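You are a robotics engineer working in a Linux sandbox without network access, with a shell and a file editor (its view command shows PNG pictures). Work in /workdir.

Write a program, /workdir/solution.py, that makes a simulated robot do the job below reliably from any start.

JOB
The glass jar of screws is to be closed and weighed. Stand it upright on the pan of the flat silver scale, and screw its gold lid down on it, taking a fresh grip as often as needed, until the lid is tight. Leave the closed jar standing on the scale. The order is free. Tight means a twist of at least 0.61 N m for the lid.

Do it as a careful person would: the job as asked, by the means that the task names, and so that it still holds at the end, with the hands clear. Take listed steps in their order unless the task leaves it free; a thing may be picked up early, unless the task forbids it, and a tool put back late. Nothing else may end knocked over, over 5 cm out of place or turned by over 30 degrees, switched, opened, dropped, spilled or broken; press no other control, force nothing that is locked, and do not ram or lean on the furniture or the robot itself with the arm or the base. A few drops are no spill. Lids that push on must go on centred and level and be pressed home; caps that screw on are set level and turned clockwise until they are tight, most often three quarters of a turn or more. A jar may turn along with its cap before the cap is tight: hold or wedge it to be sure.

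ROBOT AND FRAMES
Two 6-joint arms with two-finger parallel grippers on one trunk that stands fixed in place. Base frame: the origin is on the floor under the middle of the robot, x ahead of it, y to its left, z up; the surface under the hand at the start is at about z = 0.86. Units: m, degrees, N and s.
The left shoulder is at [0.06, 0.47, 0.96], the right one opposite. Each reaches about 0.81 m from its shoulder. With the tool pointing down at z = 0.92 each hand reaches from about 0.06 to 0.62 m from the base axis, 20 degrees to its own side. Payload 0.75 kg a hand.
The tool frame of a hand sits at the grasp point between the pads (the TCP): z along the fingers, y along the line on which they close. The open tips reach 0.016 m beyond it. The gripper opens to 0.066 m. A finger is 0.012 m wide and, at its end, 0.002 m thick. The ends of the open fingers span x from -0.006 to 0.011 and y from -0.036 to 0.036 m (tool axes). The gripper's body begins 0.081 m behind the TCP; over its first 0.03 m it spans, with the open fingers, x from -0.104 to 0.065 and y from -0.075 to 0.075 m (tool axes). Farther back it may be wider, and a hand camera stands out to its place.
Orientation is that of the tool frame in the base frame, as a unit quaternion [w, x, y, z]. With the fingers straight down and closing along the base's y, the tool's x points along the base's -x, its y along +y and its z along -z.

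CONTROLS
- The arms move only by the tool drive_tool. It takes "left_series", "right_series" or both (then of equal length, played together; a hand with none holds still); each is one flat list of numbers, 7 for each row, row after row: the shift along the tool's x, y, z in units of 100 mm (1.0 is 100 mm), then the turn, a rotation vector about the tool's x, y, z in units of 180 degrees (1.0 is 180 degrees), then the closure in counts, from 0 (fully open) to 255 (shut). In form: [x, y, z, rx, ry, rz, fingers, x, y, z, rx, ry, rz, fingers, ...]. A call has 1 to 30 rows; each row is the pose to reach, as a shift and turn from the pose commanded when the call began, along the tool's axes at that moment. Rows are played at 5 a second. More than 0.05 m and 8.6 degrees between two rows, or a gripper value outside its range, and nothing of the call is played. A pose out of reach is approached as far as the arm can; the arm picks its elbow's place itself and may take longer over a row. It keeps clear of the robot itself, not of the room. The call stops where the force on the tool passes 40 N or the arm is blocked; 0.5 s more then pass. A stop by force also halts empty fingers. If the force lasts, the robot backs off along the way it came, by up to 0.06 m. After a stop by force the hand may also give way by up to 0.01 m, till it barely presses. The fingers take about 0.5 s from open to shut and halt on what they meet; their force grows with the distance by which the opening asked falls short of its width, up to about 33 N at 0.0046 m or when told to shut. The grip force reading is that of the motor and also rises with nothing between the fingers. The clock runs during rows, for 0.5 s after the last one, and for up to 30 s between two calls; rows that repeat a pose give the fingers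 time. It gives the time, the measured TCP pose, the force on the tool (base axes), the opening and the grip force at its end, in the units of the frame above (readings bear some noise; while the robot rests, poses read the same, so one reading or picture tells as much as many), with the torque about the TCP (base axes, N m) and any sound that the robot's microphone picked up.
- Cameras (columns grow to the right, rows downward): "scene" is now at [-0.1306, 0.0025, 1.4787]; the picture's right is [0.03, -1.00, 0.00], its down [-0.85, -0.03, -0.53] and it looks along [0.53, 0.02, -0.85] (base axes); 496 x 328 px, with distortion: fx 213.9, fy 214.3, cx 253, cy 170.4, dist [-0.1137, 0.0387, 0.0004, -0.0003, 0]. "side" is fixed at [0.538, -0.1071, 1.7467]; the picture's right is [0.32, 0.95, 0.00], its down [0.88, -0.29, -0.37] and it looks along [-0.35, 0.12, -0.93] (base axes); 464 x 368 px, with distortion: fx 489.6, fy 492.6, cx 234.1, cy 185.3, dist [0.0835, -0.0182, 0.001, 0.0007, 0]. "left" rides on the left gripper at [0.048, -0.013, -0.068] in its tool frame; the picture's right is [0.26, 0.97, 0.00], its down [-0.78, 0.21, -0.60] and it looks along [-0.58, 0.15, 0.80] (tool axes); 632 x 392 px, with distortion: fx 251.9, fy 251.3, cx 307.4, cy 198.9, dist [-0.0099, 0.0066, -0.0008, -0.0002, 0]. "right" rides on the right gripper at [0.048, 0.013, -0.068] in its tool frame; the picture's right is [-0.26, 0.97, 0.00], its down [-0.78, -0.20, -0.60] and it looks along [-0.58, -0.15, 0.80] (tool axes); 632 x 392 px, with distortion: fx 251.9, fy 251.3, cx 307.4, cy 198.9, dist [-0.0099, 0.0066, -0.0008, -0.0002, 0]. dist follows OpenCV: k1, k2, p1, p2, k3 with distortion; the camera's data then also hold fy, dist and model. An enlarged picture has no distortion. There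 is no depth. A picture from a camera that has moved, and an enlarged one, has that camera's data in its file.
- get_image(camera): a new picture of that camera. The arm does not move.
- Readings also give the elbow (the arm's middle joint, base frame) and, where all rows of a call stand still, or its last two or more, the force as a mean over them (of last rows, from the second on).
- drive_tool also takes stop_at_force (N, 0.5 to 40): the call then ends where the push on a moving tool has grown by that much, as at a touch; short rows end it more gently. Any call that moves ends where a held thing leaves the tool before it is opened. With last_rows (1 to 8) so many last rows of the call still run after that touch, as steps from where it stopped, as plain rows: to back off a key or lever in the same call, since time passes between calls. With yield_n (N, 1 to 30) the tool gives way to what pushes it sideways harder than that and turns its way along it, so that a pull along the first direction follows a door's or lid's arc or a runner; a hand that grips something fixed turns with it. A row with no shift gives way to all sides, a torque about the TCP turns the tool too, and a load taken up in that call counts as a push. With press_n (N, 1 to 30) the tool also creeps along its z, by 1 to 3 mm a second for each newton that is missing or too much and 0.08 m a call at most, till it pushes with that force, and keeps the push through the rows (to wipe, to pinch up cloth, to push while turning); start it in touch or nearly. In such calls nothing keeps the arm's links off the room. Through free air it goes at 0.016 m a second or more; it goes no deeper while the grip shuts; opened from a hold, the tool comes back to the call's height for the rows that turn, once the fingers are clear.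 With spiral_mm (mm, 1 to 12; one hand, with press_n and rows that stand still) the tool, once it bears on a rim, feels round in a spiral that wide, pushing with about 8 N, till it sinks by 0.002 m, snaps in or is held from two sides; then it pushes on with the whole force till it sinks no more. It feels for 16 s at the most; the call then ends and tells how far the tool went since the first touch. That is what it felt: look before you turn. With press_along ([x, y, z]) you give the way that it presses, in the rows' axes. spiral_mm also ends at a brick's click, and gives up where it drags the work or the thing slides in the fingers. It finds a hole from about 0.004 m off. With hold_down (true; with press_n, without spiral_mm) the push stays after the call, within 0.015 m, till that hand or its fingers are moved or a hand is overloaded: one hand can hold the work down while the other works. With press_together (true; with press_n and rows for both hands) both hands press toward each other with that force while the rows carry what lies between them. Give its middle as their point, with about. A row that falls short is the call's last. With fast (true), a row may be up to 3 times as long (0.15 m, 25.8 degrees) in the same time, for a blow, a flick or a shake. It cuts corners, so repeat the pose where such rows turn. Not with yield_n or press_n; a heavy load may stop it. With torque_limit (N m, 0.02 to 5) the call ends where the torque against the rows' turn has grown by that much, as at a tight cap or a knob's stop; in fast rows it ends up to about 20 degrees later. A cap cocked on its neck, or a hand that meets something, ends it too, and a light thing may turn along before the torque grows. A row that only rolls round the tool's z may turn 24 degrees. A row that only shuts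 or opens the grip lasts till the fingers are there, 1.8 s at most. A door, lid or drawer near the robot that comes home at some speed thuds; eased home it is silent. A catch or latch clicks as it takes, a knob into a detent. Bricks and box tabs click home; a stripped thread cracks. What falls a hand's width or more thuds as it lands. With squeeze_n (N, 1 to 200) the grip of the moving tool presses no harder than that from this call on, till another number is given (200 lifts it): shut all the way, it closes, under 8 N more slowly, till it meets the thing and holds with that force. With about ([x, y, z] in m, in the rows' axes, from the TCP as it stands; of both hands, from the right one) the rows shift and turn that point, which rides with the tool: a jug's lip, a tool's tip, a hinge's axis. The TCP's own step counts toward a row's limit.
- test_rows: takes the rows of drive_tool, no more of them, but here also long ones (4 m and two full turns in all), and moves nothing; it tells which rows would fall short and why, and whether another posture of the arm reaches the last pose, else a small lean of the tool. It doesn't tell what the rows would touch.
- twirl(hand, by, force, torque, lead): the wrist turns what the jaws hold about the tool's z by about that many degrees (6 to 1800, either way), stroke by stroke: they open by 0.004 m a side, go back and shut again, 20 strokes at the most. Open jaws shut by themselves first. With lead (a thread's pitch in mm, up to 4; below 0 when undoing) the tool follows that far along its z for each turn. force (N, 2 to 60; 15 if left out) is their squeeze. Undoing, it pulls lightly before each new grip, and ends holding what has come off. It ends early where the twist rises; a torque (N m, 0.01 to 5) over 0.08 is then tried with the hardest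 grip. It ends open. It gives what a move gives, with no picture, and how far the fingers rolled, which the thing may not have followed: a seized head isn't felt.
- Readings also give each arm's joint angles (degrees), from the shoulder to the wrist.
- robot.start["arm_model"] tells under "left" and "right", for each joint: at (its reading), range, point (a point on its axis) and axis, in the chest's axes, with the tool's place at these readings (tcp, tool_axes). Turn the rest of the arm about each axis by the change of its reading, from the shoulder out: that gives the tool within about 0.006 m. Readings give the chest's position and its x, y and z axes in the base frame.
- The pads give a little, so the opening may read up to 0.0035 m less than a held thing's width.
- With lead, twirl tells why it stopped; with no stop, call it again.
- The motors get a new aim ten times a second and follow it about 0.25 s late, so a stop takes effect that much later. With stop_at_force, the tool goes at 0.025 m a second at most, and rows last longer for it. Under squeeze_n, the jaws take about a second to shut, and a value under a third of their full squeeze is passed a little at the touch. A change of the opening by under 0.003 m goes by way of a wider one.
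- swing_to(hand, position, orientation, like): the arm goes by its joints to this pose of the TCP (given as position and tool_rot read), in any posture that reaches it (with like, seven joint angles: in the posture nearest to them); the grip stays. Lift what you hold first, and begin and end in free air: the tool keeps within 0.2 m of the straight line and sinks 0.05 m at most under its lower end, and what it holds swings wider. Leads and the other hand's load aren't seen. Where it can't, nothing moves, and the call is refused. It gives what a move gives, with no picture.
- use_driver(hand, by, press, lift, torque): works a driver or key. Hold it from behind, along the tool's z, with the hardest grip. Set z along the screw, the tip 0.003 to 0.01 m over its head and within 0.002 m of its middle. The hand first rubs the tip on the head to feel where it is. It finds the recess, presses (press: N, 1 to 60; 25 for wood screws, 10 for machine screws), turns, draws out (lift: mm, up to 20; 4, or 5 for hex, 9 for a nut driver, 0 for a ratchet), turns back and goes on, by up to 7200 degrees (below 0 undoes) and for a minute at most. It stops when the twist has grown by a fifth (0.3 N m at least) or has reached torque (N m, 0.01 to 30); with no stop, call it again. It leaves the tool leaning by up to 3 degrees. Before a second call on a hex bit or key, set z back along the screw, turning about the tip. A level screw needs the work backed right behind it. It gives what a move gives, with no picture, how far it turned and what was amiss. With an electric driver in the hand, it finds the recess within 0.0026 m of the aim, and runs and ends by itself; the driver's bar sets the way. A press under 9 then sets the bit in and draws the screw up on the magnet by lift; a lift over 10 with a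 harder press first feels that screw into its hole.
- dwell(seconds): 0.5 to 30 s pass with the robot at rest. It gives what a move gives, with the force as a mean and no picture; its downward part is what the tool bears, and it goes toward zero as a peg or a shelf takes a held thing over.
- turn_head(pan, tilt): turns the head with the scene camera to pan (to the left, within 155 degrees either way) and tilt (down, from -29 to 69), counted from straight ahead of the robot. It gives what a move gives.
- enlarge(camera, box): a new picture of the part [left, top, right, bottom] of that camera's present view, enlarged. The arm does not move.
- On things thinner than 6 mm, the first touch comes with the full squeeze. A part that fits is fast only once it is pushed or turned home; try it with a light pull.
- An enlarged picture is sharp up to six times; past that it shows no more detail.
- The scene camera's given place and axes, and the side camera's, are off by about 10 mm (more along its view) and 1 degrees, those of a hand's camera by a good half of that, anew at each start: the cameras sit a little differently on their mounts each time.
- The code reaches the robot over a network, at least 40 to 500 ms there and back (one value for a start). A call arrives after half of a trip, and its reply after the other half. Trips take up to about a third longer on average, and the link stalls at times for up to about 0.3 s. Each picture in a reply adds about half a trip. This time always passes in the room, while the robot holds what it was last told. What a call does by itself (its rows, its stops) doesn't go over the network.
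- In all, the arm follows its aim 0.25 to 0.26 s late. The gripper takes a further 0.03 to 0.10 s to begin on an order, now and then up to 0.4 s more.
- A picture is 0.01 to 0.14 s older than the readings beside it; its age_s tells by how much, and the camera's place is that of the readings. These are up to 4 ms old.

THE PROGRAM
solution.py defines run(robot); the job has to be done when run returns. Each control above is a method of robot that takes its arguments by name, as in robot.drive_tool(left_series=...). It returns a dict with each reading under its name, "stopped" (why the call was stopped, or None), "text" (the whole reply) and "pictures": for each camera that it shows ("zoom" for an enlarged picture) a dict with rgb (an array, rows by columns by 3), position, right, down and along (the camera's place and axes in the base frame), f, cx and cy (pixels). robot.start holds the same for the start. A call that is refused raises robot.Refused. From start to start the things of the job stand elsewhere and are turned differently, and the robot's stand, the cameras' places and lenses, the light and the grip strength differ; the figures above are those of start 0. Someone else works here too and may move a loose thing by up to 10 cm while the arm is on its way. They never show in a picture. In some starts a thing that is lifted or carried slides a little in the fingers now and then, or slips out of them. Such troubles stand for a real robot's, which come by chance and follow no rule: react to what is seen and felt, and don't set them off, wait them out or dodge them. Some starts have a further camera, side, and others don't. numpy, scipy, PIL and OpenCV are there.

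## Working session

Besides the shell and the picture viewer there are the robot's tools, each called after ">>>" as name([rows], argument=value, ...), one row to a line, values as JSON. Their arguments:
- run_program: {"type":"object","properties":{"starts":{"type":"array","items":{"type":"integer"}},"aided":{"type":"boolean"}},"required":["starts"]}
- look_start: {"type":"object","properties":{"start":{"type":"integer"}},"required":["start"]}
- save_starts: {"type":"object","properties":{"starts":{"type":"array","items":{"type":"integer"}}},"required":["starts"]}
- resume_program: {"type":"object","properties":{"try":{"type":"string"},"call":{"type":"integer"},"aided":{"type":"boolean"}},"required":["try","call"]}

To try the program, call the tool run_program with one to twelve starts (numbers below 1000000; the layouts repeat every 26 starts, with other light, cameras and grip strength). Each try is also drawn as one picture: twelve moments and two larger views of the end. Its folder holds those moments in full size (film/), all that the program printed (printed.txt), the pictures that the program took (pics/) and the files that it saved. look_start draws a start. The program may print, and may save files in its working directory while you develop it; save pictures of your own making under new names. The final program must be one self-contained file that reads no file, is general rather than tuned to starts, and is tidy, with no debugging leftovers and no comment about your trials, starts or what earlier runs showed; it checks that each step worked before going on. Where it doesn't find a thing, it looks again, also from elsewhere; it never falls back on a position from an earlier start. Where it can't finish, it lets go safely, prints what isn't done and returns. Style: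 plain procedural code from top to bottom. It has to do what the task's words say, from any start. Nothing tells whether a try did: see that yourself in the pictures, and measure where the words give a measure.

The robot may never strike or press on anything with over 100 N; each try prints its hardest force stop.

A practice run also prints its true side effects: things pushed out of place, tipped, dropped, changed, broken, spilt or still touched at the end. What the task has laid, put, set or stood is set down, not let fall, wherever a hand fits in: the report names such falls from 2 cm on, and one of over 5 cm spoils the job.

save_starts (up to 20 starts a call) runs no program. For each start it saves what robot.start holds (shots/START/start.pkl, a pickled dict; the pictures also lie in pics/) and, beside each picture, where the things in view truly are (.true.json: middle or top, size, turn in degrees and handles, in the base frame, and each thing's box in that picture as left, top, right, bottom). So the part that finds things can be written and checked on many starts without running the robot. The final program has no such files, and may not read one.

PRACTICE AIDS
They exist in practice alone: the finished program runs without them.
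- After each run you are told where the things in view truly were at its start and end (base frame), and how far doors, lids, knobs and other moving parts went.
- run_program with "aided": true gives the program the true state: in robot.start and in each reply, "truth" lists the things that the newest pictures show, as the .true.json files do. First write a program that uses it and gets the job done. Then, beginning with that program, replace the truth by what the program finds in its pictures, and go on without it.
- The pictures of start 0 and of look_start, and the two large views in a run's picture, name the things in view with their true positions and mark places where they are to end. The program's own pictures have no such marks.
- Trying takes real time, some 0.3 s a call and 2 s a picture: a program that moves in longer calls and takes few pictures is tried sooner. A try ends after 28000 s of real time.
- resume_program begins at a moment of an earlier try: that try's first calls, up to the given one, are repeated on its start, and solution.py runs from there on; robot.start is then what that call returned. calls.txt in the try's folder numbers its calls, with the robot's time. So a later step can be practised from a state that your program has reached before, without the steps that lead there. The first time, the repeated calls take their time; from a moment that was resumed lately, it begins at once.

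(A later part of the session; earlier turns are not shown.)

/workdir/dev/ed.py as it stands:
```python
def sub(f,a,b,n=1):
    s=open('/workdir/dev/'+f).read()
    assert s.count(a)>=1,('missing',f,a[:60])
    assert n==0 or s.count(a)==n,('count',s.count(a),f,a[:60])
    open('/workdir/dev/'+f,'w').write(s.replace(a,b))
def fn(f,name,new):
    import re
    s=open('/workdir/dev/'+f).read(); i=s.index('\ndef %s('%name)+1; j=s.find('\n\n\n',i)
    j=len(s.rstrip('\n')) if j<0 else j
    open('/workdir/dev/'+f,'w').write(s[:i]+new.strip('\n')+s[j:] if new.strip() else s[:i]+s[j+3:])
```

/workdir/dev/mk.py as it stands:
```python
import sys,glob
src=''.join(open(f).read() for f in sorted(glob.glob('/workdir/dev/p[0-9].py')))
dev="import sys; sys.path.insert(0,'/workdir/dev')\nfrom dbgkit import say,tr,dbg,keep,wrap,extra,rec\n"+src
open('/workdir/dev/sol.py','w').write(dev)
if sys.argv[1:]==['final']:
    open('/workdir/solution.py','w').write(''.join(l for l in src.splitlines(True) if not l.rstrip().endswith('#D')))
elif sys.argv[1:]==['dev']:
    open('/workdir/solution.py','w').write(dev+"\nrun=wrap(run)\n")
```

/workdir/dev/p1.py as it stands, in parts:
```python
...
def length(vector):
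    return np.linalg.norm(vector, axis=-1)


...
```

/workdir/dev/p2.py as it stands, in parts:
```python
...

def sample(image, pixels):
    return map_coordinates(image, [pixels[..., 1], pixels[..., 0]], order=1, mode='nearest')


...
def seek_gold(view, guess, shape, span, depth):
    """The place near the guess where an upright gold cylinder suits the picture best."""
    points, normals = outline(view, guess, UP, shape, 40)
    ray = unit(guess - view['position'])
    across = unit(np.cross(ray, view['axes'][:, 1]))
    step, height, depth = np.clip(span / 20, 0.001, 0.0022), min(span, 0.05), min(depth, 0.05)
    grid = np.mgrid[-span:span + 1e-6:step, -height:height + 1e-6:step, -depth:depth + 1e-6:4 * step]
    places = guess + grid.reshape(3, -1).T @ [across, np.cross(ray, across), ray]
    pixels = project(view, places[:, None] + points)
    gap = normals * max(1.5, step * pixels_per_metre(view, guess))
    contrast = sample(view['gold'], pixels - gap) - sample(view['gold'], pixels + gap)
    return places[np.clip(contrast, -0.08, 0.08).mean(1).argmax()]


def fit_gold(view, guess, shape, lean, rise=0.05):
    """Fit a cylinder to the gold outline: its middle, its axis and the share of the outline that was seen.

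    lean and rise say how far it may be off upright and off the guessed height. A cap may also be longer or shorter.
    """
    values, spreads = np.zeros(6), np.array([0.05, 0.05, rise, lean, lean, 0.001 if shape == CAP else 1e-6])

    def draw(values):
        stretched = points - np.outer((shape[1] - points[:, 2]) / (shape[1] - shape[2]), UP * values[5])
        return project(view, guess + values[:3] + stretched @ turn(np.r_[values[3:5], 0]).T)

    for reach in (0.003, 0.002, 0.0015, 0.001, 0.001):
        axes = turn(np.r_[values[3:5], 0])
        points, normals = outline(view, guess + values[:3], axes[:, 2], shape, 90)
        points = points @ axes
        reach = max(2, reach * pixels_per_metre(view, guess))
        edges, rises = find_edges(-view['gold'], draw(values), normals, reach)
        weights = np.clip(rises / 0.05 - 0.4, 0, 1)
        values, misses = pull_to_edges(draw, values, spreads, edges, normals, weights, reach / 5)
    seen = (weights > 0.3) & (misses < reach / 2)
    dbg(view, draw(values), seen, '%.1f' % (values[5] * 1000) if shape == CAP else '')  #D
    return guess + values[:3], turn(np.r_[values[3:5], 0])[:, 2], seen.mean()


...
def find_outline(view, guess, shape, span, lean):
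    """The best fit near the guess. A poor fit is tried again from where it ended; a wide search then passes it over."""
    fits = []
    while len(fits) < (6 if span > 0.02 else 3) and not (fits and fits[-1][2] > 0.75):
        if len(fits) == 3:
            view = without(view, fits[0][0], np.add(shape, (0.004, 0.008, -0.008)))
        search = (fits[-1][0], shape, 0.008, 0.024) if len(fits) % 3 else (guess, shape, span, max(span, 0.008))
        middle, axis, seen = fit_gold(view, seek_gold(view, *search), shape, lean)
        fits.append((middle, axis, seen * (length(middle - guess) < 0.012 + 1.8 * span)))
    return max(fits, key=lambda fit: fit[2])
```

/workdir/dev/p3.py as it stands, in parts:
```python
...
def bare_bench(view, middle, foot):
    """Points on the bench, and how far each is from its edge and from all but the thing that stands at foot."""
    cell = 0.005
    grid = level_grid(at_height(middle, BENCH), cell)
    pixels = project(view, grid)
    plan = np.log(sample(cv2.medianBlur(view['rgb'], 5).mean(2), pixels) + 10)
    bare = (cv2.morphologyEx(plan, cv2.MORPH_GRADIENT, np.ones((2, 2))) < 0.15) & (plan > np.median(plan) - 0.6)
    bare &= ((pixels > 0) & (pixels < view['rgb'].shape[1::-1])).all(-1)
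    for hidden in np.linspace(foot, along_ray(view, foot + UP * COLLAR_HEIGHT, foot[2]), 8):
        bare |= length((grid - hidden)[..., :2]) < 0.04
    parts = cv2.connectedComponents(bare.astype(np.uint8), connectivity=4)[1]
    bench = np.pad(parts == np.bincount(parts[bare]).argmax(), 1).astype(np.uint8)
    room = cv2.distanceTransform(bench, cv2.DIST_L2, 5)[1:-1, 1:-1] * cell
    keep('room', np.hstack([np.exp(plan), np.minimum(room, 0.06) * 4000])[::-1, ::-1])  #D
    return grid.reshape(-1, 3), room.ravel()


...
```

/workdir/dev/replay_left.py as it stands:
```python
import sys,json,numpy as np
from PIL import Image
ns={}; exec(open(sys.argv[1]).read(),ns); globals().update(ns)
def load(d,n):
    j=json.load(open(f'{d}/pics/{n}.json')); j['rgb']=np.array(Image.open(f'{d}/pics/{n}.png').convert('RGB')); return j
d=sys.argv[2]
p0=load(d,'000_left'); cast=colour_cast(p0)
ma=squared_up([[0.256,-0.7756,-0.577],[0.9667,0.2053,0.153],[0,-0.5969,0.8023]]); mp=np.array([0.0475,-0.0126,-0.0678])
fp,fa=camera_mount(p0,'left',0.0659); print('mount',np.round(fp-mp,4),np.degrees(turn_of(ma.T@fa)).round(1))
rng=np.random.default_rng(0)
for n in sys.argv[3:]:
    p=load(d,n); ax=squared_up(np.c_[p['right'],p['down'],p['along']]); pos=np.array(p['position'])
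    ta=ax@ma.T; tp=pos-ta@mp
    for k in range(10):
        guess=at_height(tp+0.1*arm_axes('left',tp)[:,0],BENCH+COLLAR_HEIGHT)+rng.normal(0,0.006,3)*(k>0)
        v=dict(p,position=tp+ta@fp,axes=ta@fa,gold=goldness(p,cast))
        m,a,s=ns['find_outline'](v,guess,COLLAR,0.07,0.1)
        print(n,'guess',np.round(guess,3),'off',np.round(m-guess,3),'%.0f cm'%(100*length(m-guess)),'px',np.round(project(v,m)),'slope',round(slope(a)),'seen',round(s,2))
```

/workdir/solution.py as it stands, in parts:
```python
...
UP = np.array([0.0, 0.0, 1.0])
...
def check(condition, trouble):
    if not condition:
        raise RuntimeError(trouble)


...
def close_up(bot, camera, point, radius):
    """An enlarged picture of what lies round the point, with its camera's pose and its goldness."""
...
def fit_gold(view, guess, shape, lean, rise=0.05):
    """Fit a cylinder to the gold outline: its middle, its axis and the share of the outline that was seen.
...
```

```bash
cd /workdir/dev && cat > /tmp/e.py <<'EOF'
import sys; sys.path.insert(0,'/workdir/dev')
from ed import sub,fn
sub('p2.py',"""def sample(image, pixels):
""","""def in_picture(view, pixels):
    return ((pixels > 0) & (pixels < view['rgb'].shape[1::-1])).all(-1)


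def sample(image, pixels):
""")
sub('p2.py',"""    contrast = sample(view['gold'], pixels - gap) - sample(view['gold'], pixels + gap)
""","""    contrast = (sample(view['gold'], pixels - gap) - sample(view['gold'], pixels + gap)) * in_picture(view, pixels)
""")
sub('p2.py',"""        weights = np.clip(rises / 0.05 - 0.4, 0, 1)
""","""        weights = np.clip(rises / 0.05 - 0.4, 0, 1) * in_picture(view, edges)
""")
sub('p2.py',"""        fits.append((middle, axis, seen * (length(middle - guess) < 0.012 + 1.8 * span)))
""","""        near = length(middle - guess) < 0.012 + 1.8 * span and abs(middle[2] - guess[2]) < 0.05
        fits.append((middle, axis, seen * near))
""")
sub('p3.py',"""    bare &= ((pixels > 0) & (pixels < view['rgb'].shape[1::-1])).all(-1)
""","""    bare &= in_picture(view, pixels)
""")
EOF
python3 /tmp/e.py; grep -n -B1 -A9 "^def check_in_place" p3.py; grep -n "check_in_place" p?.py; python3 mk.py; python3 - <<'EOF'
import glob
src=''.join(open(f).read() for f in sorted(glob.glob('/workdir/dev/p[0-9].py')))
open('/workdir/dev/cand.py','w').write(''.join(l for l in src.splitlines(True) if not l.rstrip().endswith('#D')))
EOF
python3 replay_left.py cand.py /workdir/runs/026_start221 087_zoom 148_zoom | awk '{print $(NF-9),$(NF-8),$(NF-7),$(NF-6),$(NF-5),$(NF-4),$NF}' | tr '\n' '|'; echo; ls /workdir/runs/*/looks.pkl | wc -l; nproc
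```

```text
152-
153:def check_in_place(bot, hand, expected, found):
154-    """A thing that the hand finds well off its surveyed place counts as moved, until a new survey bears it out."""
155-    off, doubted = found - expected, bot['doubted'][hand]
156-    if min(length(off[:2]), length((off - doubted)[:2]) + 0.01) > 0.033:
157-        bot['doubted'][hand] = off
158-        check(False, f'the {hand} hand finds things {100 * length(off):.0f} cm from where they were seen')
159-
160-
161-def look_at_held_lid(bot, offset):
162-    """The middle of the lid between the right fingers (in tool axes), and its axis."""
p3.py:153:def check_in_place(bot, hand, expected, found):
p4.py:99:    check_in_place(bot, 'right', expected, middle)
p4.py:142:            check_in_place(bot, 'left', foot + UP * height, top)
p5.py:15:    check_in_place(bot, 'right', scene['jar'] + UP * height, top)

29
2awk: cmd. line:1: (FILENAME=- FNR=1) fatal: attempt to access field -2
```

```bash
cd /workdir/dev && cat > regress.py <<'EOF'
import sys,pickle,glob,time,numpy as np
from multiprocessing import Pool
A={};B={}
exec(open('final_v1.py').read(),A); exec(open('cand.py').read(),B)
def one(d):
    out=[]
    try: L=pickle.load(open(d+'/log.pkl','rb')); K=pickle.load(open(d+'/looks.pkl','rb'))
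    except Exception: return out
    for k in K:
        if 'span' not in k or not k['span']: continue
        try: p=L[k['i']][2]['pictures']['zoom']
        except Exception: continue
        v=dict(p,gold=A['goldness'](p,A['colour_cast'](L[0][2]['pictures'][k['hand']])),position=k['position'],axes=k['axes'])
        lean=0.1 if k['shape']==A['COLLAR'] or k['hand']=='left' else 0.004
        a=A['find_outline'](v,k['guess'],k['shape'],k['span'],lean); b=B['find_outline'](v,k['guess'],k['shape'],k['span'],lean)
        out.append((d.split('/')[-1],k['i'],k['hand'],k['shape'][2],k['span'],a[2],b[2],np.linalg.norm(a[0]-b[0]),b[0][2]-k['guess'][2]))
    return out
if __name__=='__main__':
    ds=[d for p in sys.argv[1:] for d in sorted(glob.glob('/workdir/runs/%s*'%p))]
    R=sum(Pool(4).map(one,ds,1),[])
    print(len(R),'looks')
    for r in R:
        if r[7]>0.0007 or abs(r[5]-r[6])>0.04: print(r[:5],'seen %.2f -> %.2f moved %.1f mm'%(r[5],r[6],r[7]*1000))
    for h in('left','right'):
        z=np.array([r[8] for r in R if r[2]==h and r[4]>0.02 and r[6]>0.45]); print(h,'dz of wide looks',len(z),z.min().round(3),z.max().round(3))
EOF
sleep 45; OMP_NUM_THREADS=1 timeout 520 python3 regress.py 019 021 022
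```

```text
744 looks
('021_start101', 168, 'left', -0.015, 0.04) seen 0.23 -> 0.12 moved 43.6 mm
('021_start101', 217, 'left', -0.015, 0.04) seen 0.31 -> 0.00 moved 107.2 mm
('021_start101', 219, 'left', -0.015, 0.04) seen 0.31 -> 0.12 moved 41.2 mm
('021_start101', 221, 'left', -0.015, 0.04) seen 0.31 -> 0.14 moved 72.7 mm
('021_start101', 271, 'left', -0.015, 0.04) seen 0.31 -> 0.11 moved 44.9 mm
('021_start101', 273, 'left', -0.015, 0.04) seen 0.27 -> 0.16 moved 57.5 mm
('021_start101', 275, 'left', -0.015, 0.04) seen 0.26 -> 0.12 moved 56.1 mm
('021_start101', 323, 'left', -0.015, 0.04) seen 0.29 -> 0.16 moved 42.9 mm
('021_start101', 325, 'left', -0.015, 0.04) seen 0.29 -> 0.18 moved 53.5 mm
('021_start101', 327, 'left', -0.015, 0.04) seen 0.31 -> 0.19 moved 100.8 mm
('021_start101', 373, 'left', -0.015, 0.04) seen 0.21 -> 0.48 moved 104.4 mm
('021_start101', 420, 'left', -0.015, 0.04) seen 0.28 -> 0.07 moved 26.4 mm
('021_start101', 422, 'left', -0.015, 0.04) seen 0.31 -> 0.12 moved 46.4 mm
('021_start101', 424, 'left', -0.015, 0.04) seen 0.33 -> 0.13 moved 77.5 mm
('021_start101', 474, 'left', -0.015, 0.04) seen 0.24 -> 0.17 moved 32.5 mm
('021_start101', 572, 'left', -0.015, 0.04) seen 0.30 -> 0.12 moved 48.0 mm
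('021_start101', 574, 'left', -0.015, 0.04) seen 0.29 -> 0.14 moved 50.1 mm
('021_start101', 621, 'left', -0.015, 0.04) seen 0.29 -> 0.12 moved 41.7 mm
('021_start101', 623, 'left', -0.015, 0.04) seen 0.23 -> 0.17 moved 96.4 mm
('021_start101', 671, 'left', -0.015, 0.04) seen 0.29 -> 0.28 moved 108.0 mm
('021_start101', 673, 'left', -0.015, 0.04) seen 0.29 -> 0.13 moved 70.5 mm
('021_start101', 675, 'left', -0.015, 0.04) seen 0.30 -> 0.17 moved 57.5 mm
('021_start101', 723, 'left', -0.015, 0.04) seen 0.30 -> 0.10 moved 13.4 mm
('021_start101', 725, 'left', -0.015, 0.04) seen 0.33 -> 0.13 moved 41.5 mm
('021_start101', 774, 'left', -0.015, 0.04) seen 0.28 -> 0.00 moved 115.0 mm
('021_start101', 776, 'left', -0.015, 0.04) seen 0.29 -> 0.08 moved 32.7 mm
('021_start101', 778, 'left', -0.015, 0.04) seen 0.24 -> 0.11 moved 75.5 mm
('021_start35', 207, 'left', -0.015, 0.04) seen 0.28 -> 0.34 moved 91.1 mm
('021_start35', 209, 'left', -0.015, 0.04) seen 0.32 -> 0.27 moved 80.5 mm
left dz of wide looks 250 -0.047 0.012
right dz of wide looks 43 -0.006 0.002
```

```bash
cd /workdir/dev && cat > /tmp/e.py <<'EOF'
import sys; sys.path.insert(0,'/workdir/dev')
from ed import sub,fn
fn('p3.py','check_in_place','''
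def check_in_place(bot, hand, shape, expected, found):
    """A thing that the hand finds well off its surveyed place counts as moved.

    If the head still sees it there, or the hand finds the same after a new survey, the cameras merely disagree.
    """
    off, doubted = found - expected, bot['doubted'][hand]
    if min(length(off[:2]), length((off - doubted)[:2]) + 0.01) > 0.033:
        bot['doubted'][hand] = off
        _, _, seen = fit_gold(close_up(bot, 'scene', expected, 0.06), expected, shape, 0.003)
        say('in place?', hand, np.round(off, 3), round(seen, 2)) #D
        check(seen > 0.7 and length(off) < 0.065,
              f'the {hand} hand finds things {100 * length(off):.0f} cm from where they were seen')
''')
sub('p4.py',"check_in_place(bot, 'right', expected, middle)","check_in_place(bot, 'right', shape, expected, middle)")
sub('p4.py',"check_in_place(bot, 'left', foot + UP * height, top)","check_in_place(bot, 'left', shape, foot + UP * height, top)")
sub('p5.py',"check_in_place(bot, 'right', scene['jar'] + UP * height, top)","check_in_place(bot, 'right', shape, scene['jar'] + UP * height, top)")
EOF
python3 /tmp/e.py; python3 mk.py final; cp ../solution.py cand.py; python3 replay_left.py cand.py /workdir/runs/026_start221 087_zoom 148_zoom | grep -o "[0-9]* cm.*" | tr '\n' '|'; echo; cat inj1.py; python3 mk.py dev
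```

```text
3 cm px [347.  65.] slope 11 seen 1.0|3 cm px [347.  65.] slope 11 seen 1.0|4 cm px [347.  65.] slope 11 seen 1.0|2 cm px [347.  65.] slope 11 seen 1.0|2 cm px [347.  65.] slope 11 seen 1.0|3 cm px [347.  65.] slope 11 seen 1.0|4 cm px [347.  65.] slope 11 seen 1.0|4 cm px [347.  65.] slope 11 seen 1.0|4 cm px [347.  65.] slope 11 seen 1.0|3 cm px [347.  65.] slope 11 seen 1.0|2 cm px [342.  87.] slope 11 seen 1.0|3 cm px [342.  87.] slope 11 seen 1.0|2 cm px [342.  87.] slope 11 seen 1.0|3 cm px [342.  87.] slope 11 seen 1.0|3 cm px [342.  87.] slope 11 seen 1.0|3 cm px [342.  87.] slope 11 seen 1.0|4 cm px [342.  87.] slope 11 seen 1.0|2 cm px [342.  87.] slope 11 seen 1.0|2 cm px [342.  87.] slope 11 seen 1.0|2 cm px [342.  87.] slope 11 seen 1.0|

_survey,_hold,_top,_past=survey,hold_jar,find_top,look_past_lid
N={'s':0,'h':0,'mode':None,'c':0}
def survey(bot):
    s=_survey(bot); N['s']+=1; n=N['s']
    if N['mode'] is None: N['mode']='cock' if s['lid'][1]<-0.045 else 'move'; N['tilt']=7 if s['jar'][0]>0.36 else 13
    if N['mode']=='move':
        if n==1: s['jar']=s['jar']+[-0.045,0,0]
        if n==2: s['jar']=s['jar']+[-0.08,-0.05,0]
        if n==3: s['lid']=s['lid']+[0.012,-0.012,0]
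        if n==4: s['lid']=s['lid']+[0.0,-0.08,0]
        if s['capped']:
            N['c']+=1
            if N['c']==1: s['jar']=s['jar']+[0.04,-0.04,0]
            if N['c']==2: s['scale']=(s['scale'][0]+[0.02,0.045,0],s['scale'][1])
        say('INJECT',n,s['jar'],s['lid'])
    return s
def hold_jar(bot,foot,*a):
    N['h']+=1
    if N['mode']=='move' and N['h']==1: foot=foot+[0.02,-0.095,0]; say('INJECT hold')
    return _hold(bot,foot,*a)
def find_top(bot,s):
    t=_top(bot,s)
    return t+[-0.02,0.03,0] if N['mode']=='move' and not s['capped'] else t
def look_past_lid(bot,g,o,span):
    c=_past(bot,g,o,span)
    if N['mode']=='cock' and span<0.02 and N['h']==1: bot['stance']['right']=(N['tilt'],bot['stance']['right'][1]); say('INJECT tilt',N['tilt'])
    return c
```

```bash
cd /workdir/dev && sed "s/N\['mode'\]='cock' if/N['mode']='none' if/" inj1.py > inj3.py && python3 mk.py dev && cat inj3.py >> ../solution.py && tail -3 ../solution.py
```

```text
    c=_past(bot,g,o,span)
    if N['mode']=='cock' and span<0.02 and N['h']==1: bot['stance']['right']=(N['tilt'],bot['stance']['right'][1]); say('INJECT tilt',N['tilt'])
    return c
```

>>> run_program(starts=[210,214,217,221], aided=true)

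```text
start 210: the program ran to its end; ended at 433 s after 349 calls; force stops 0; side effects: none; picture: runs/027_start210/film.png
truly, at the start (base frame, m): screw jar middle [0.372, -0.142, 0.906], turned 29.0 degrees; kitchen scale pan top [0.418, 0.15, 0.878], turned -90.0 degrees; kitchen scale tare button middle [0.314, 0.095, 0.879], slid to -0.0 (shut 0.0, open 0.002); lid middle [0.3, -0.02, 0.867], turned -90.0 degrees; kitchen scale middle [0.4, 0.15, 0.869], turned -90.0 degrees; test card middle [0.31, 0.325, 0.86], turned 0.0 degrees; label roll middle [0.6, 0.05, 0.886], turned -90.0 degrees; short rail clamp middle [0.595, -0.353, 0.866], turned -81.0 degrees; relay socket middle [0.618, -0.305, 0.869], turned -89.0 degrees; long rail clamp middle [0.593, -0.38, 0.866], turned -90.0 degrees; relay socket middle [0.637, -0.312, 0.885], turned -50.0 degrees; relay socket middle [0.632, -0.373, 0.885], turned -70.0 degrees; relay socket middle [0.667, -0.313, 0.897], turned -106.0 degrees; relay socket middle [0.63, -0.369, 0.869], turned -67.0 degrees
truly, at the end (base frame, m): screw jar middle [0.416, 0.159, 0.924], turned 51.0 degrees; kitchen scale pan top [0.418, 0.15, 0.878], turned -90.0 degrees; lid middle [0.416, 0.159, 0.967], turned 79.0 degrees; test card middle [0.31, 0.325, 0.86], turned 0.0 degrees; rubber stamp middle [0.6, 0.31, 0.899], turned -80.0 degrees; kitchen scale middle [0.4, 0.15, 0.869], turned -90.0 degrees; microfibre cloth middle [0.412, 0.548, 0.863], its own corners [[0.287, 0.676, 0.863], [0.282, 0.432, 0.864], [0.529, 0.426, 0.863], [0.533, 0.669, 0.864]], 100% lying open; ink pad middle [0.685, 0.32, 0.866], turned -90.0 degrees; dryer heat dial middle [0.731, 0.45, 0.986], turned to -50.0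 degrees (shut -50.0, open 50.0); kitchen scale tare button middle [0.314, 0.095, 0.879], slid to -0.0 (shut 0.0, open 0.002); printer power switch middle [0.707, 0.174, 0.945], turned to -25.0 degrees (shut -25.0, open 25.0); label roll middle [0.6, 0.05, 0.886], turned -90.0 degrees; print key middle [0.712, 0.11, 0.935], slid to -0.0 (shut 0.0, open 0.004); long rail clamp middle [0.593, -0.38, 0.866], turned -90.0 degrees; grey terminal block with a red wire middle [0.594, -0.449, 0.864], turned -90.0 degrees; dryer door middle [0.73, 0.597, 0.988], turned to 0.0 degrees (shut 0.0, open 110.0)
truly, parts that move: kitchen scale tare button slides from 0 (shut) to 2 (open) mm: -0 at the start, -0 to -0 on the way, -0 at the end; dryer heat dial turns from -50 (shut) to 50 (open) degrees: -50 at the start, -50 to -50 on the way, -50 at the end; printer power switch turns from -25 (shut) to 25 (open) degrees: -25 at the start, -25 to -25 on the way, -25 at the end; print key slides from 0 (shut) to 4 (open) mm: -0 at the start, -0 to -0 on the way, -0 at the end; dryer door turns from 0 (shut) to 110 (open) degrees: 0 at the start, 0 to 0 on the way, 0 at the end; printer lid turns from 0 (shut) to 105 (open) degrees: -0 at the start, -0 to -0 on the way, -0 at the end; grey push button cap slides from 0 (shut) to 5 (open) mm: -0 at the start, -0 to -0 on the way, -0 at the end; dryer heat switch turns from -25 (shut) to 25 (open) degrees: -25 at the start, -25 to -25 on the way, -25 at the end
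Trouble: the right hand finds things 3 cm from where they were seen
Trouble: the right hand does not find the jar where it was
Trouble: the left hand does not find the jar where it was
Trouble: the right hand does not find the lid where it was
The lid is tight: the wrist read 0.94 N m.
Trouble: the right hand does not find the jar where it was
The closed jar stands on the scale.

start 214: the program ran to its end; ended at 480 s after 280 calls; force stops 0; side effects: none; picture: runs/027_start214/film.png
truly, at the start (base frame, m): screw jar middle [0.513, -0.107, 0.906], turned 163.0 degrees; kitchen scale pan top [0.518, 0.1, 0.878], turned -90.0 degrees; kitchen scale tare button middle [0.414, 0.045, 0.879], slid to -0.0 (shut 0.0, open 0.002); lid middle [0.4, -0.07, 0.867], turned -90.0 degrees; kitchen scale middle [0.5, 0.1, 0.869], turned -90.0 degrees; test card middle [0.41, 0.275, 0.86], turned 0.0 degrees
truly, at the end (base frame, m): screw jar middle [0.519, 0.097, 0.924], turned 180.0 degrees; kitchen scale pan top [0.518, 0.1, 0.878], turned -90.0 degrees; test card middle [0.41, 0.275, 0.86], turned 0.0 degrees; microfibre cloth middle [0.512, 0.498, 0.863], its own corners [[0.387, 0.626, 0.863], [0.382, 0.382, 0.864], [0.629, 0.376, 0.863], [0.633, 0.619, 0.864]], 100% lying open; lid middle [0.519, 0.097, 0.967], turned 12.0 degrees; kitchen scale middle [0.5, 0.1, 0.869], turned -90.0 degrees; rubber stamp middle [0.7, 0.26, 0.899], turned -80.0 degrees; kitchen scale tare button middle [0.414, 0.045, 0.879], slid to -0.0 (shut 0.0, open 0.002); ink pad middle [0.785, 0.27, 0.866], turned -90.0 degrees; dryer heat dial middle [0.831, 0.4, 0.986], turned to -50.0 degrees (shut -50.0, open 50.0); dryer heat switch middle [0.826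, 0.4, 0.915], turned to -25.0 degrees (shut -25.0, open 25.0); printer power switch middle [0.807, 0.124, 0.945], turned to -25.0 degrees (shut -25.0, open 25.0); label roll middle [0.7, 0.0, 0.886], turned -90.0 degrees
truly, parts that move: kitchen scale tare button slides from 0 (shut) to 2 (open) mm: -0 at the start, -0 to -0 on the way, -0 at the end; dryer heat dial turns from -50 (shut) to 50 (open) degrees: -50 at the start, -50 to -50 on the way, -50 at the end; dryer heat switch turns from -25 (shut) to 25 (open) degrees: -25 at the start, -25 to -25 on the way, -25 at the end; printer power switch turns from -25 (shut) to 25 (open) degrees: -25 at the start, -25 to -25 on the way, -25 at the end; print key slides from 0 (shut) to 4 (open) mm: -0 at the start, -0 to -0 on the way, -0 at the end; grey push button cap slides from 0 (shut) to 5 (open) mm: -0 at the start, -0 to -0 on the way, -0 at the end; printer lid turns from 0 (shut) to 105 (open) degrees: -0 at the start, -0 to -0 on the way, -0 at the end
The lid is tight: the wrist read 0.93 N m.
The closed jar stands on the scale.

start 217: the program ran to its end; ended at 468 s after 295 calls; force stops 0; side effects: none; picture: runs/027_start217/film.png
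truly, at the start (base frame, m): screw jar middle [0.412, -0.213, 0.906], turned -66.0 degrees; kitchen scale pan top [0.418, 0.1, 0.878], turned -90.0 degrees; microfibre cloth middle [0.412, 0.498, 0.863], its own corners [[0.287, 0.626, 0.863], [0.282, 0.382, 0.864], [0.529, 0.376, 0.863], [0.533, 0.619, 0.864]], 100% lying open; lid middle [0.3, -0.07, 0.867], turned -90.0 degrees; test card middle [0.31, 0.275, 0.86], turned 0.0 degrees; dryer door middle [0.729, 0.548, 0.988], turned to 0.0 degrees (shut 0.0, open 110.0); dryer heat dial middle [0.731, 0.4, 0.986], turned to -50.0 degrees (shut -50.0, open 50.0); rubber stamp middle [0.6, 0.26, 0.899], turned -80.0 degrees; kitchen scale tare button middle [0.314, 0.045, 0.879], slid to -0.0 (shut 0.0, open 0.002); dryer heat switch middle [0.726, 0.4, 0.915], turned to -25.0 degrees (shut -25.0, open 25.0); relay socket middle [0.618, -0.355, 0.869], turned -89.0 degrees; short rail clamp middle [0.595, -0.403, 0.866], turned -81.0 degrees; relay socket middle [0.637, -0.361, 0.885], turned -50.0 degrees; long rail clamp middle [0.593, -0.43, 0.866], turned -90.0 degrees; relay socket middle [0.667, -0.363, 0.897], turned -106.0 degrees; relay socket middle [0.632, -0.423, 0.885], turned -70.0 degrees
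truly, at the end (base frame, m): screw jar middle [0.421, 0.1, 0.924], turned -51.0 degrees; kitchen scale pan top [0.418, 0.1, 0.878], turned -90.0 degrees; test card middle [0.31, 0.275, 0.86], turned 0.0 degrees; microfibre cloth middle [0.412, 0.498, 0.863], its own corners [[0.287, 0.626, 0.863], [0.282, 0.382, 0.864], [0.529, 0.376, 0.863], [0.533, 0.619, 0.864]], 100% lying open; rubber stamp middle [0.6, 0.26, 0.899], turned -80.0 degrees; lid middle [0.421, 0.1, 0.967], turned -4.0 degrees; kitchen scale middle [0.4, 0.1, 0.869], turned -90.0 degrees; dryer heat dial middle [0.731, 0.4, 0.986], turned to -50.0 degrees (shut -50.0, open 50.0); ink pad middle [0.685, 0.27, 0.866], turned -90.0 degrees; dryer heat switch middle [0.726, 0.4, 0.915], turned to -25.0 degrees (shut -25.0, open 25.0); kitchen scale tare button middle [0.314, 0.045, 0.879], slid to -0.0 (shut 0.0, open 0.002); dryer door middle [0.729, 0.548, 0.988], turned to 0.0 degrees (shut 0.0, open 110.0); long rail clamp middle [0.593, -0.43, 0.866], turned -90.0 degrees; short rail clamp middle [0.595, -0.403, 0.866], turned -81.0 degrees; grey terminal block with a red wire middle [0.594, -0.499, 0.864], turned -90.0 degrees; relay socket middle [0.632, -0.423, 0.885], turned -70.0 degrees
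truly, parts that move: dryer door turns from 0 (shut) to 110 (open) degrees: 0 at the start, 0 to 0 on the way, 0 at the end; dryer heat dial turns from -50 (shut) to 50 (open) degrees: -50 at the start, -50 to -50 on the way, -50 at the end; kitchen scale tare button slides from 0 (shut) to 2 (open) mm: -0 at the start, -0 to -0 on the way, -0 at the end; dryer heat switch turns from -25 (shut) to 25 (open) degrees: -25 at the start, -25 to -25 on the way, -25 at the end; printer power switch turns from -25 (shut) to 25 (open) degrees: -25 at the start, -25 to -25 on the way, -25 at the end; print key slides from 0 (shut) to 4 (open) mm: -0 at the start, -0 to -0 on the way, -0 at the end; grey push button cap slides from 0 (shut) to 5 (open) mm: -0 at the start, -0 to -0 on the way, -0 at the end; printer lid turns from 0 (shut) to 105 (open) degrees: -0 at the start, -0 to -0 on the way, -0 at the end
Trouble: the right arm stopped: stopped in row 1 (right hand): the held thing left the tool; the commanded pose is now the measured one
The lid is tight: the wrist read 0.99 N m.
The closed jar stands on the scale.

start 221: the program ran to its end; ended at 376 s after 256 calls; force stops 0; side effects: none; picture: runs/027_start221/film.png
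truly, at the start (base frame, m): screw jar middle [0.425, -0.046, 0.906], turned -157.0 degrees; kitchen scale pan top [0.418, 0.1, 0.878], turned -90.0 degrees; lid middle [0.3, -0.07, 0.867], turned -90.0 degrees; kitchen scale tare button middle [0.314, 0.045, 0.879], slid to -0.0 (shut 0.0, open 0.002); kitchen scale middle [0.4, 0.1, 0.869], turned -90.0 degrees; test card middle [0.31, 0.275, 0.86], turned 0.0 degrees; label roll middle [0.6, 0.0, 0.886], turned -90.0 degrees; rubber stamp middle [0.6, 0.26, 0.899], turned -80.0 degrees
truly, at the end (base frame, m): screw jar middle [0.417, 0.11, 0.924], turned -145.0 degrees; kitchen scale pan top [0.418, 0.1, 0.878], turned -90.0 degrees; microfibre cloth middle [0.412, 0.498, 0.863], its own corners [[0.287, 0.626, 0.863], [0.282, 0.382, 0.864], [0.529, 0.376, 0.863], [0.533, 0.619, 0.864]], 100% lying open; test card middle [0.31, 0.275, 0.86], turned 0.0 degrees; rubber stamp middle [0.6, 0.26, 0.899], turned -80.0 degrees; lid middle [0.417, 0.11, 0.967], turned 36.0 degrees; dryer heat dial middle [0.731, 0.4, 0.986], turned to -50.0 degrees (shut -50.0, open 50.0); kitchen scale middle [0.4, 0.1, 0.869], turned -90.0 degrees; ink pad middle [0.685, 0.27, 0.866], turned -90.0 degrees; dryer heat switch middle [0.726, 0.4, 0.915], turned to -25.0 degrees (shut -25.0, open 25.0); dryer door middle [0.73, 0.547, 0.988], turned to 0.0 degrees (shut 0.0, open 110.0); printer power switch middle [0.707, 0.124, 0.945], turned to -25.0 degrees (shut -25.0, open 25.0); long rail clamp middle [0.593, -0.43, 0.866], turned -90.0 degrees; kitchen scale tare button middle [0.314, 0.045, 0.879], slid to -0.0 (shut 0.0, open 0.002); short rail clamp middle [0.595, -0.403, 0.866], turned -81.0 degrees; grey terminal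 block with a red wire middle [0.594, -0.499, 0.864], turned -90.0 degrees
truly, parts that move: kitchen scale tare button slides from 0 (shut) to 2 (open) mm: -0 at the start, -0 to -0 on the way, -0 at the end; dryer heat switch turns from -25 (shut) to 25 (open) degrees: -25 at the start, -25 to -25 on the way, -25 at the end; dryer door turns from 0 (shut) to 110 (open) degrees: 0 at the start, 0 to 0 on the way, 0 at the end; printer power switch turns from -25 (shut) to 25 (open) degrees: -25 at the start, -25 to -25 on the way, -25 at the end; dryer heat dial turns from -50 (shut) to 50 (open) degrees: -50 at the start, -50 to -50 on the way, -50 at the end; print key slides from 0 (shut) to 4 (open) mm: -0 at the start, -0 to -0 on the way, -0 at the end; printer lid turns from 0 (shut) to 105 (open) degrees: -0 at the start, -0 to -0 on the way, -0 at the end
The lid is tight: the wrist read 1.04 N m.
The closed jar stands on the scale.
```

```bash
cd /workdir/dev; cat brief.sh; cat rd.py; for d in /workdir/runs/027*; do echo $d; grep -h "in place" $d/*.txt | cut -c1-140; done; ls /workdir/runs/027_start217
```

```text
#!/bin/bash
# usage: brief.sh RUNPREFIX PATTERN
for d in /workdir/runs/$1*; do grep -E "$2" $d/out.txt | sed -E "s/ +/ /g; s|^|${d##*start}: |" | cut -c1-${3:-150}; done
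import pickle,sys,re
L=pickle.load(open('/workdir/runs/'+sys.argv[1]+'/log.pkl','rb')); h=sys.argv[2]
for i in range(int(sys.argv[3]),int(sys.argv[4])+1):
    n,k,r=L[i]
    if 'clock' in r: print(i,n[:5],r['clock'],r[h+'_position'],'w',r[h+'_gripper_width'],r[h+'_grasp_force'],'F',r[h+'_force'],'M',r[h+'_ft_torque'],[l[:130] for l in r['text'].split('\n') if not re.match(r'(left_|right_|chest|head|clock|\w+ joints allow)',l)])
/workdir/runs/027_start210
18 19s in place? right [ 0.032  0.008 -0.002] 0.07
18 19s in place? right [ 0.032  0.008 -0.002] 0.07
/workdir/runs/027_start214
18 25s in place? right [ 0.032 -0.013 -0.005] 0.98
78 133s in place? left [ 0.037 -0.005 -0.006] 0.96
18 25s in place? right [ 0.032 -0.013 -0.005] 0.98
78 133s in place? left [ 0.037 -0.005 -0.006] 0.96
/workdir/runs/027_start217
18 22s in place? right [ 0.039 -0.005 -0.003] 0.8
104 158s in place? left [ 0.043 -0.001 -0.015] 0.94
18 22s in place? right [ 0.039 -0.005 -0.003] 0.8
104 158s in place? left [ 0.043 -0.001 -0.015] 0.94
/workdir/runs/027_start221
81 120s in place? left [-0.031 -0.02  -0.002] 1.0
81 120s in place? left [-0.031 -0.02  -0.002] 1.0
all.txt
calls.txt
dbg.png
film
film.png
log.pkl
looks.pkl
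out.txt
pics
printed.txt
room_10.png
room_15.png
room_210.png
room_292.png
room_295.png
room_40.png
room_45.png
room_76.png
room_81.png
solution.py
```

```bash
cd /workdir/dev; grep -n -B12 -A8 "left the tool" /workdir/runs/027_start217/all.txt | cut -c1-190 | head -30; python3 rd.py 027_start217 right 24 36 | cut -c1-260
```

```text
34-16 22s   move r [ 0.379 -0.212  1.017] err [-1.1 -0.9 -0.9] q [-0. 84. -0.]
35-17 22s look r [ 0.4174 -0.2174  0.9338] [-0.7  3.2] seen 1.00 rel [ 39.7  -4.4 -82.3]
36-18 22s in place? right [ 0.039 -0.005 -0.003] 0.8
37-19 26s   move r [ 0.418 -0.217  1.004] err [-0.7  0.4  0.2] q [ 0. 85.  0.]
38-20 26s look r [ 0.4156 -0.2178  0.934 ] [-0.5  3.5] seen 1.00 rel [ -1.8  -1.5 -70.5]
39-21 29s   move r [ 0.416 -0.214  0.975] err [1.2 0.7 0.7] q [-3. 81.  2.]
40-22 29s look r [ 0.4152 -0.2139  0.9353] [ 0.1 -0.2] seen 1.00 rel [ -2.  -1. -40.]
41-23 31s   move r [ 0.416 -0.214  0.956] err [-0.   0.3  0.3] q [-3. 78.  2.]
42-24 31s look r [ 0.4152 -0.2142  0.9352] [ 0.  -0.3] seen 0.99 rel [ -0.8  -1.  -20.9]
43-25 33s fingers right 255 0.0438 33.3 
44-25 33s       T jar [0.412, -0.213, 0.907] y-66.0 t0 z[0.86, 0.953] lid [0.3, -0.07, 0.867] y-90.0 t0 z[0.86, 0.875]
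45-26 36s   move r [ 0.416 -0.214  0.972] err [-0.9  0.1 -3.1] q [-3. 82.  2.]
46:27 36s TROUBLE the right arm stopped: stopped in row 1 (right hand): the held thing left the tool; the commanded pose is now the measured one
47-27 36s       T jar [0.411, -0.215, 0.906] y-69.0 t0 z[0.86, 0.953] lid [0.3, -0.07, 0.867] y-90.0 t0 z[0.86, 0.875]
48-29 41s   move r [ 0.415 -0.213  0.994] err [ 0.  -1.3 -2.4] q [-3. 85.  2.]
49-30 43s   move r [ 0.415 -0.213  1.03 ] err [0.4 0.  0. ] q [-3. 92.  1.]
50-31 46s   move r [ 0.312 -0.348  1.06 ] err [-0.3  0.6  1. ] q [-3. 90.  2.]
51-32 48s   move r [ 0.309 -0.448  1.1  ] err [-0.  -0.9 -1. ] q [-3. 98.  2.]
52-33 49s fingers right 0 0.0656 0.1 
53-36 51s scale (array([0.373, 0.097, 0.878]), 0) 0.97
54-37 51s     lid [ 0.285 -0.074  0.847] 0.97
25 drive 33.2 [0.4159, -0.2135, 0.9556] w 0.0438 33.3 F [-2.1, -1.4, 5.5] M [0.29, -0.1, -0.04] []
26 drive 35.5 [0.415, -0.2134, 0.9685] w 0.0438 32.7 F [-0.8, -0.1, -11.0] M [0.19, -0.39, 0.0] []
27 drive 36.5 [0.4151, -0.2133, 0.9695] w 0.0 26.3 F [2.9, 2.7, 2.1] M [-0.23, 0.15, 0.04] ['stopped in row 1 (right hand): the held thing left the tool; the commanded pose is now the measured one']
28 dwell 38.9 [0.415, -0.2134, 0.9694] w 0.0 25.8 F [2.5, 1.0, 1.5] M [-0.22, 0.09, 0.01] []
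29 drive 41.2 [0.4151, -0.2146, 0.9921] w 0.0 25.4 F [0.5, -0.3, -9.8] M [0.33, -0.28, -0.02] []
30 drive 42.9 [0.4155, -0.2133, 1.03] w 0.0 25.9 F [0.8, -0.6, -10.3] M [0.22, -0.33, 0.0] []
31 drive 45.6 [0.3117, -0.3473, 1.061] w 0.0 25.7 F [12.2, 7.6, 5.2] M [0.1, -0.39, 0.0] []
32 drive 47.9 [0.309, -0.4491, 1.099] w 0.0 26.0 F [1.9, 0.0, -9.8] M [0.02, -0.4, 0.01] []
33 drive 49.4 [0.3085, -0.4491, 1.1001] w 0.0656 0.1 F [4.3, 1.4, -6.1] M [-0.06, -0.33, -0.03] []
34 turn_ 50.8 [0.3085, -0.4492, 1.1005] w 0.0656 0.0 F [4.2, 1.0, -5.5] M [-0.05, -0.23, -0.02] []
```

View /workdir/runs/027_start217/film.png

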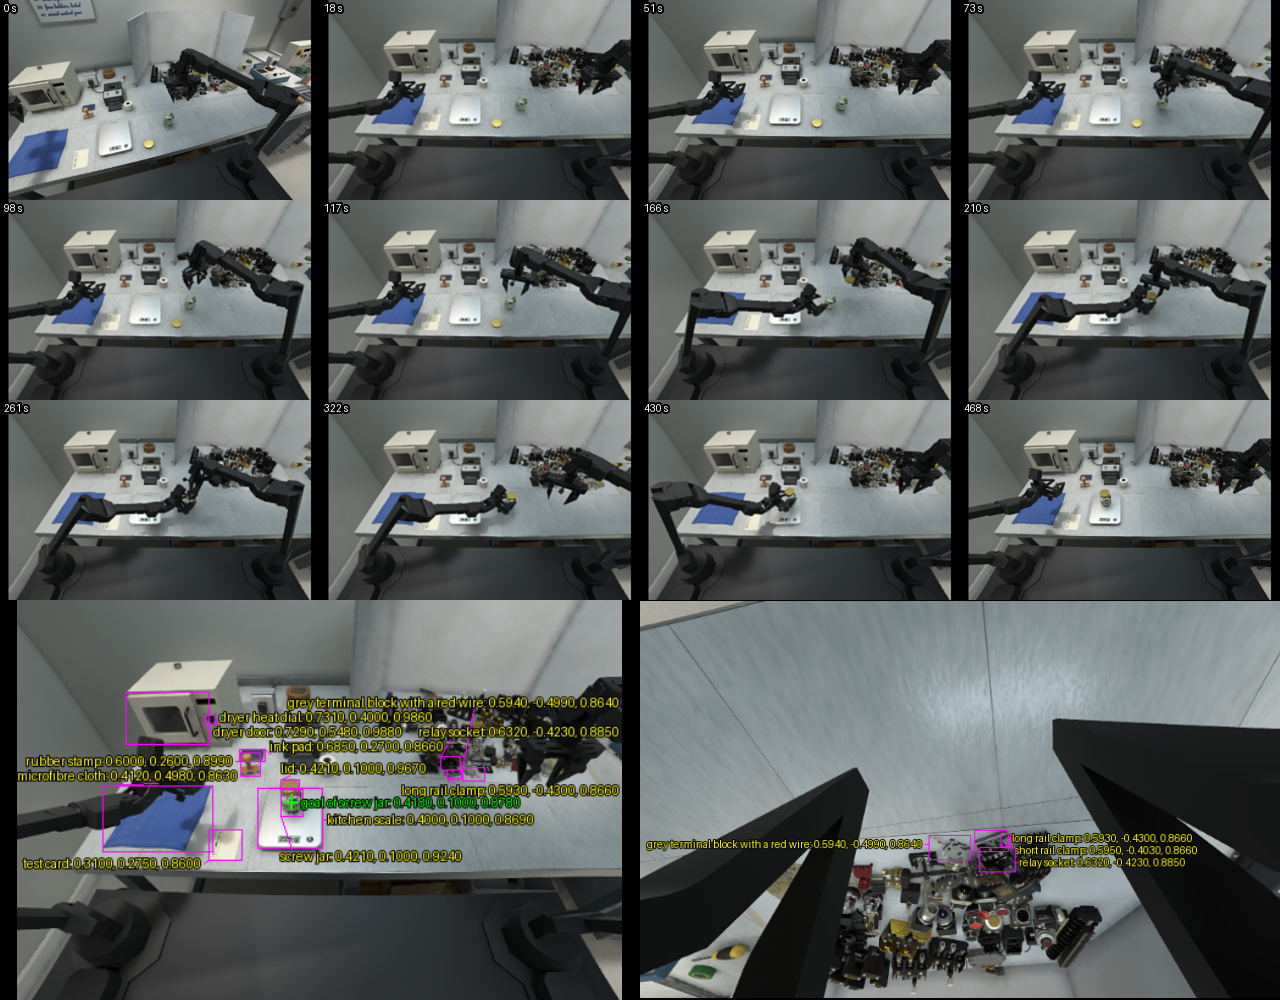

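```bash
cd /workdir/dev && python3 mk.py final && cp ../solution.py final_v2.py && md5sum ../solution.py && grep -c "say(\|dbg\|truth\|#D\|open(" ../solution.py; awk 'length>120' ../solution.py | wc -l; diff final_v1.py final_v2.py | head -70
```

```text
b4e12e459348f3c411b27d5650eee3c9  ../solution.py
0
0
271a272,275
> def in_picture(view, pixels):
>     return ((pixels > 0) & (pixels < view['rgb'].shape[1::-1])).all(-1)
> 
> 
387c391
<     contrast = sample(view['gold'], pixels - gap) - sample(view['gold'], pixels + gap)
---
>     contrast = (sample(view['gold'], pixels - gap) - sample(view['gold'], pixels + gap)) * in_picture(view, pixels)
408c412
<         weights = np.clip(rises / 0.05 - 0.4, 0, 1)
---
>         weights = np.clip(rises / 0.05 - 0.4, 0, 1) * in_picture(view, edges)
428c432,433
<         fits.append((middle, axis, seen * (length(middle - guess) < 0.012 + 1.8 * span)))
---
>         near = length(middle - guess) < 0.012 + 1.8 * span and abs(middle[2] - guess[2]) < 0.05
>         fits.append((middle, axis, seen * near))
518c523
<     bare &= ((pixels > 0) & (pixels < view['rgb'].shape[1::-1])).all(-1)
---
>     bare &= in_picture(view, pixels)
577,578c582,586
< def check_in_place(bot, hand, expected, found):
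<     """A thing that the hand finds well off its surveyed place counts as moved, until a new survey bears it out."""
---
> def check_in_place(bot, hand, shape, expected, found):
>     """A thing that the hand finds well off its surveyed place counts as moved.
> 
>     If the head still sees it there, or the hand finds the same after a new survey, the cameras merely disagree.
>     """
582c590,592
<         check(False, f'the {hand} hand finds things {100 * length(off):.0f} cm from where they were seen')
---
>         _, _, seen = fit_gold(close_up(bot, 'scene', expected, 0.06), expected, shape, 0.003)
>         check(seen > 0.7 and length(off) < 0.065,
>               f'the {hand} hand finds things {100 * length(off):.0f} cm from where they were seen')
702c712
<     check_in_place(bot, 'right', expected, middle)
---
>     check_in_place(bot, 'right', shape, expected, middle)
744c754
<             check_in_place(bot, 'left', foot + UP * height, top)
---
>             check_in_place(bot, 'left', shape, foot + UP * height, top)
768c778
<     check_in_place(bot, 'right', scene['jar'] + UP * height, top)
---
>     check_in_place(bot, 'right', shape, scene['jar'] + UP * height, top)
```

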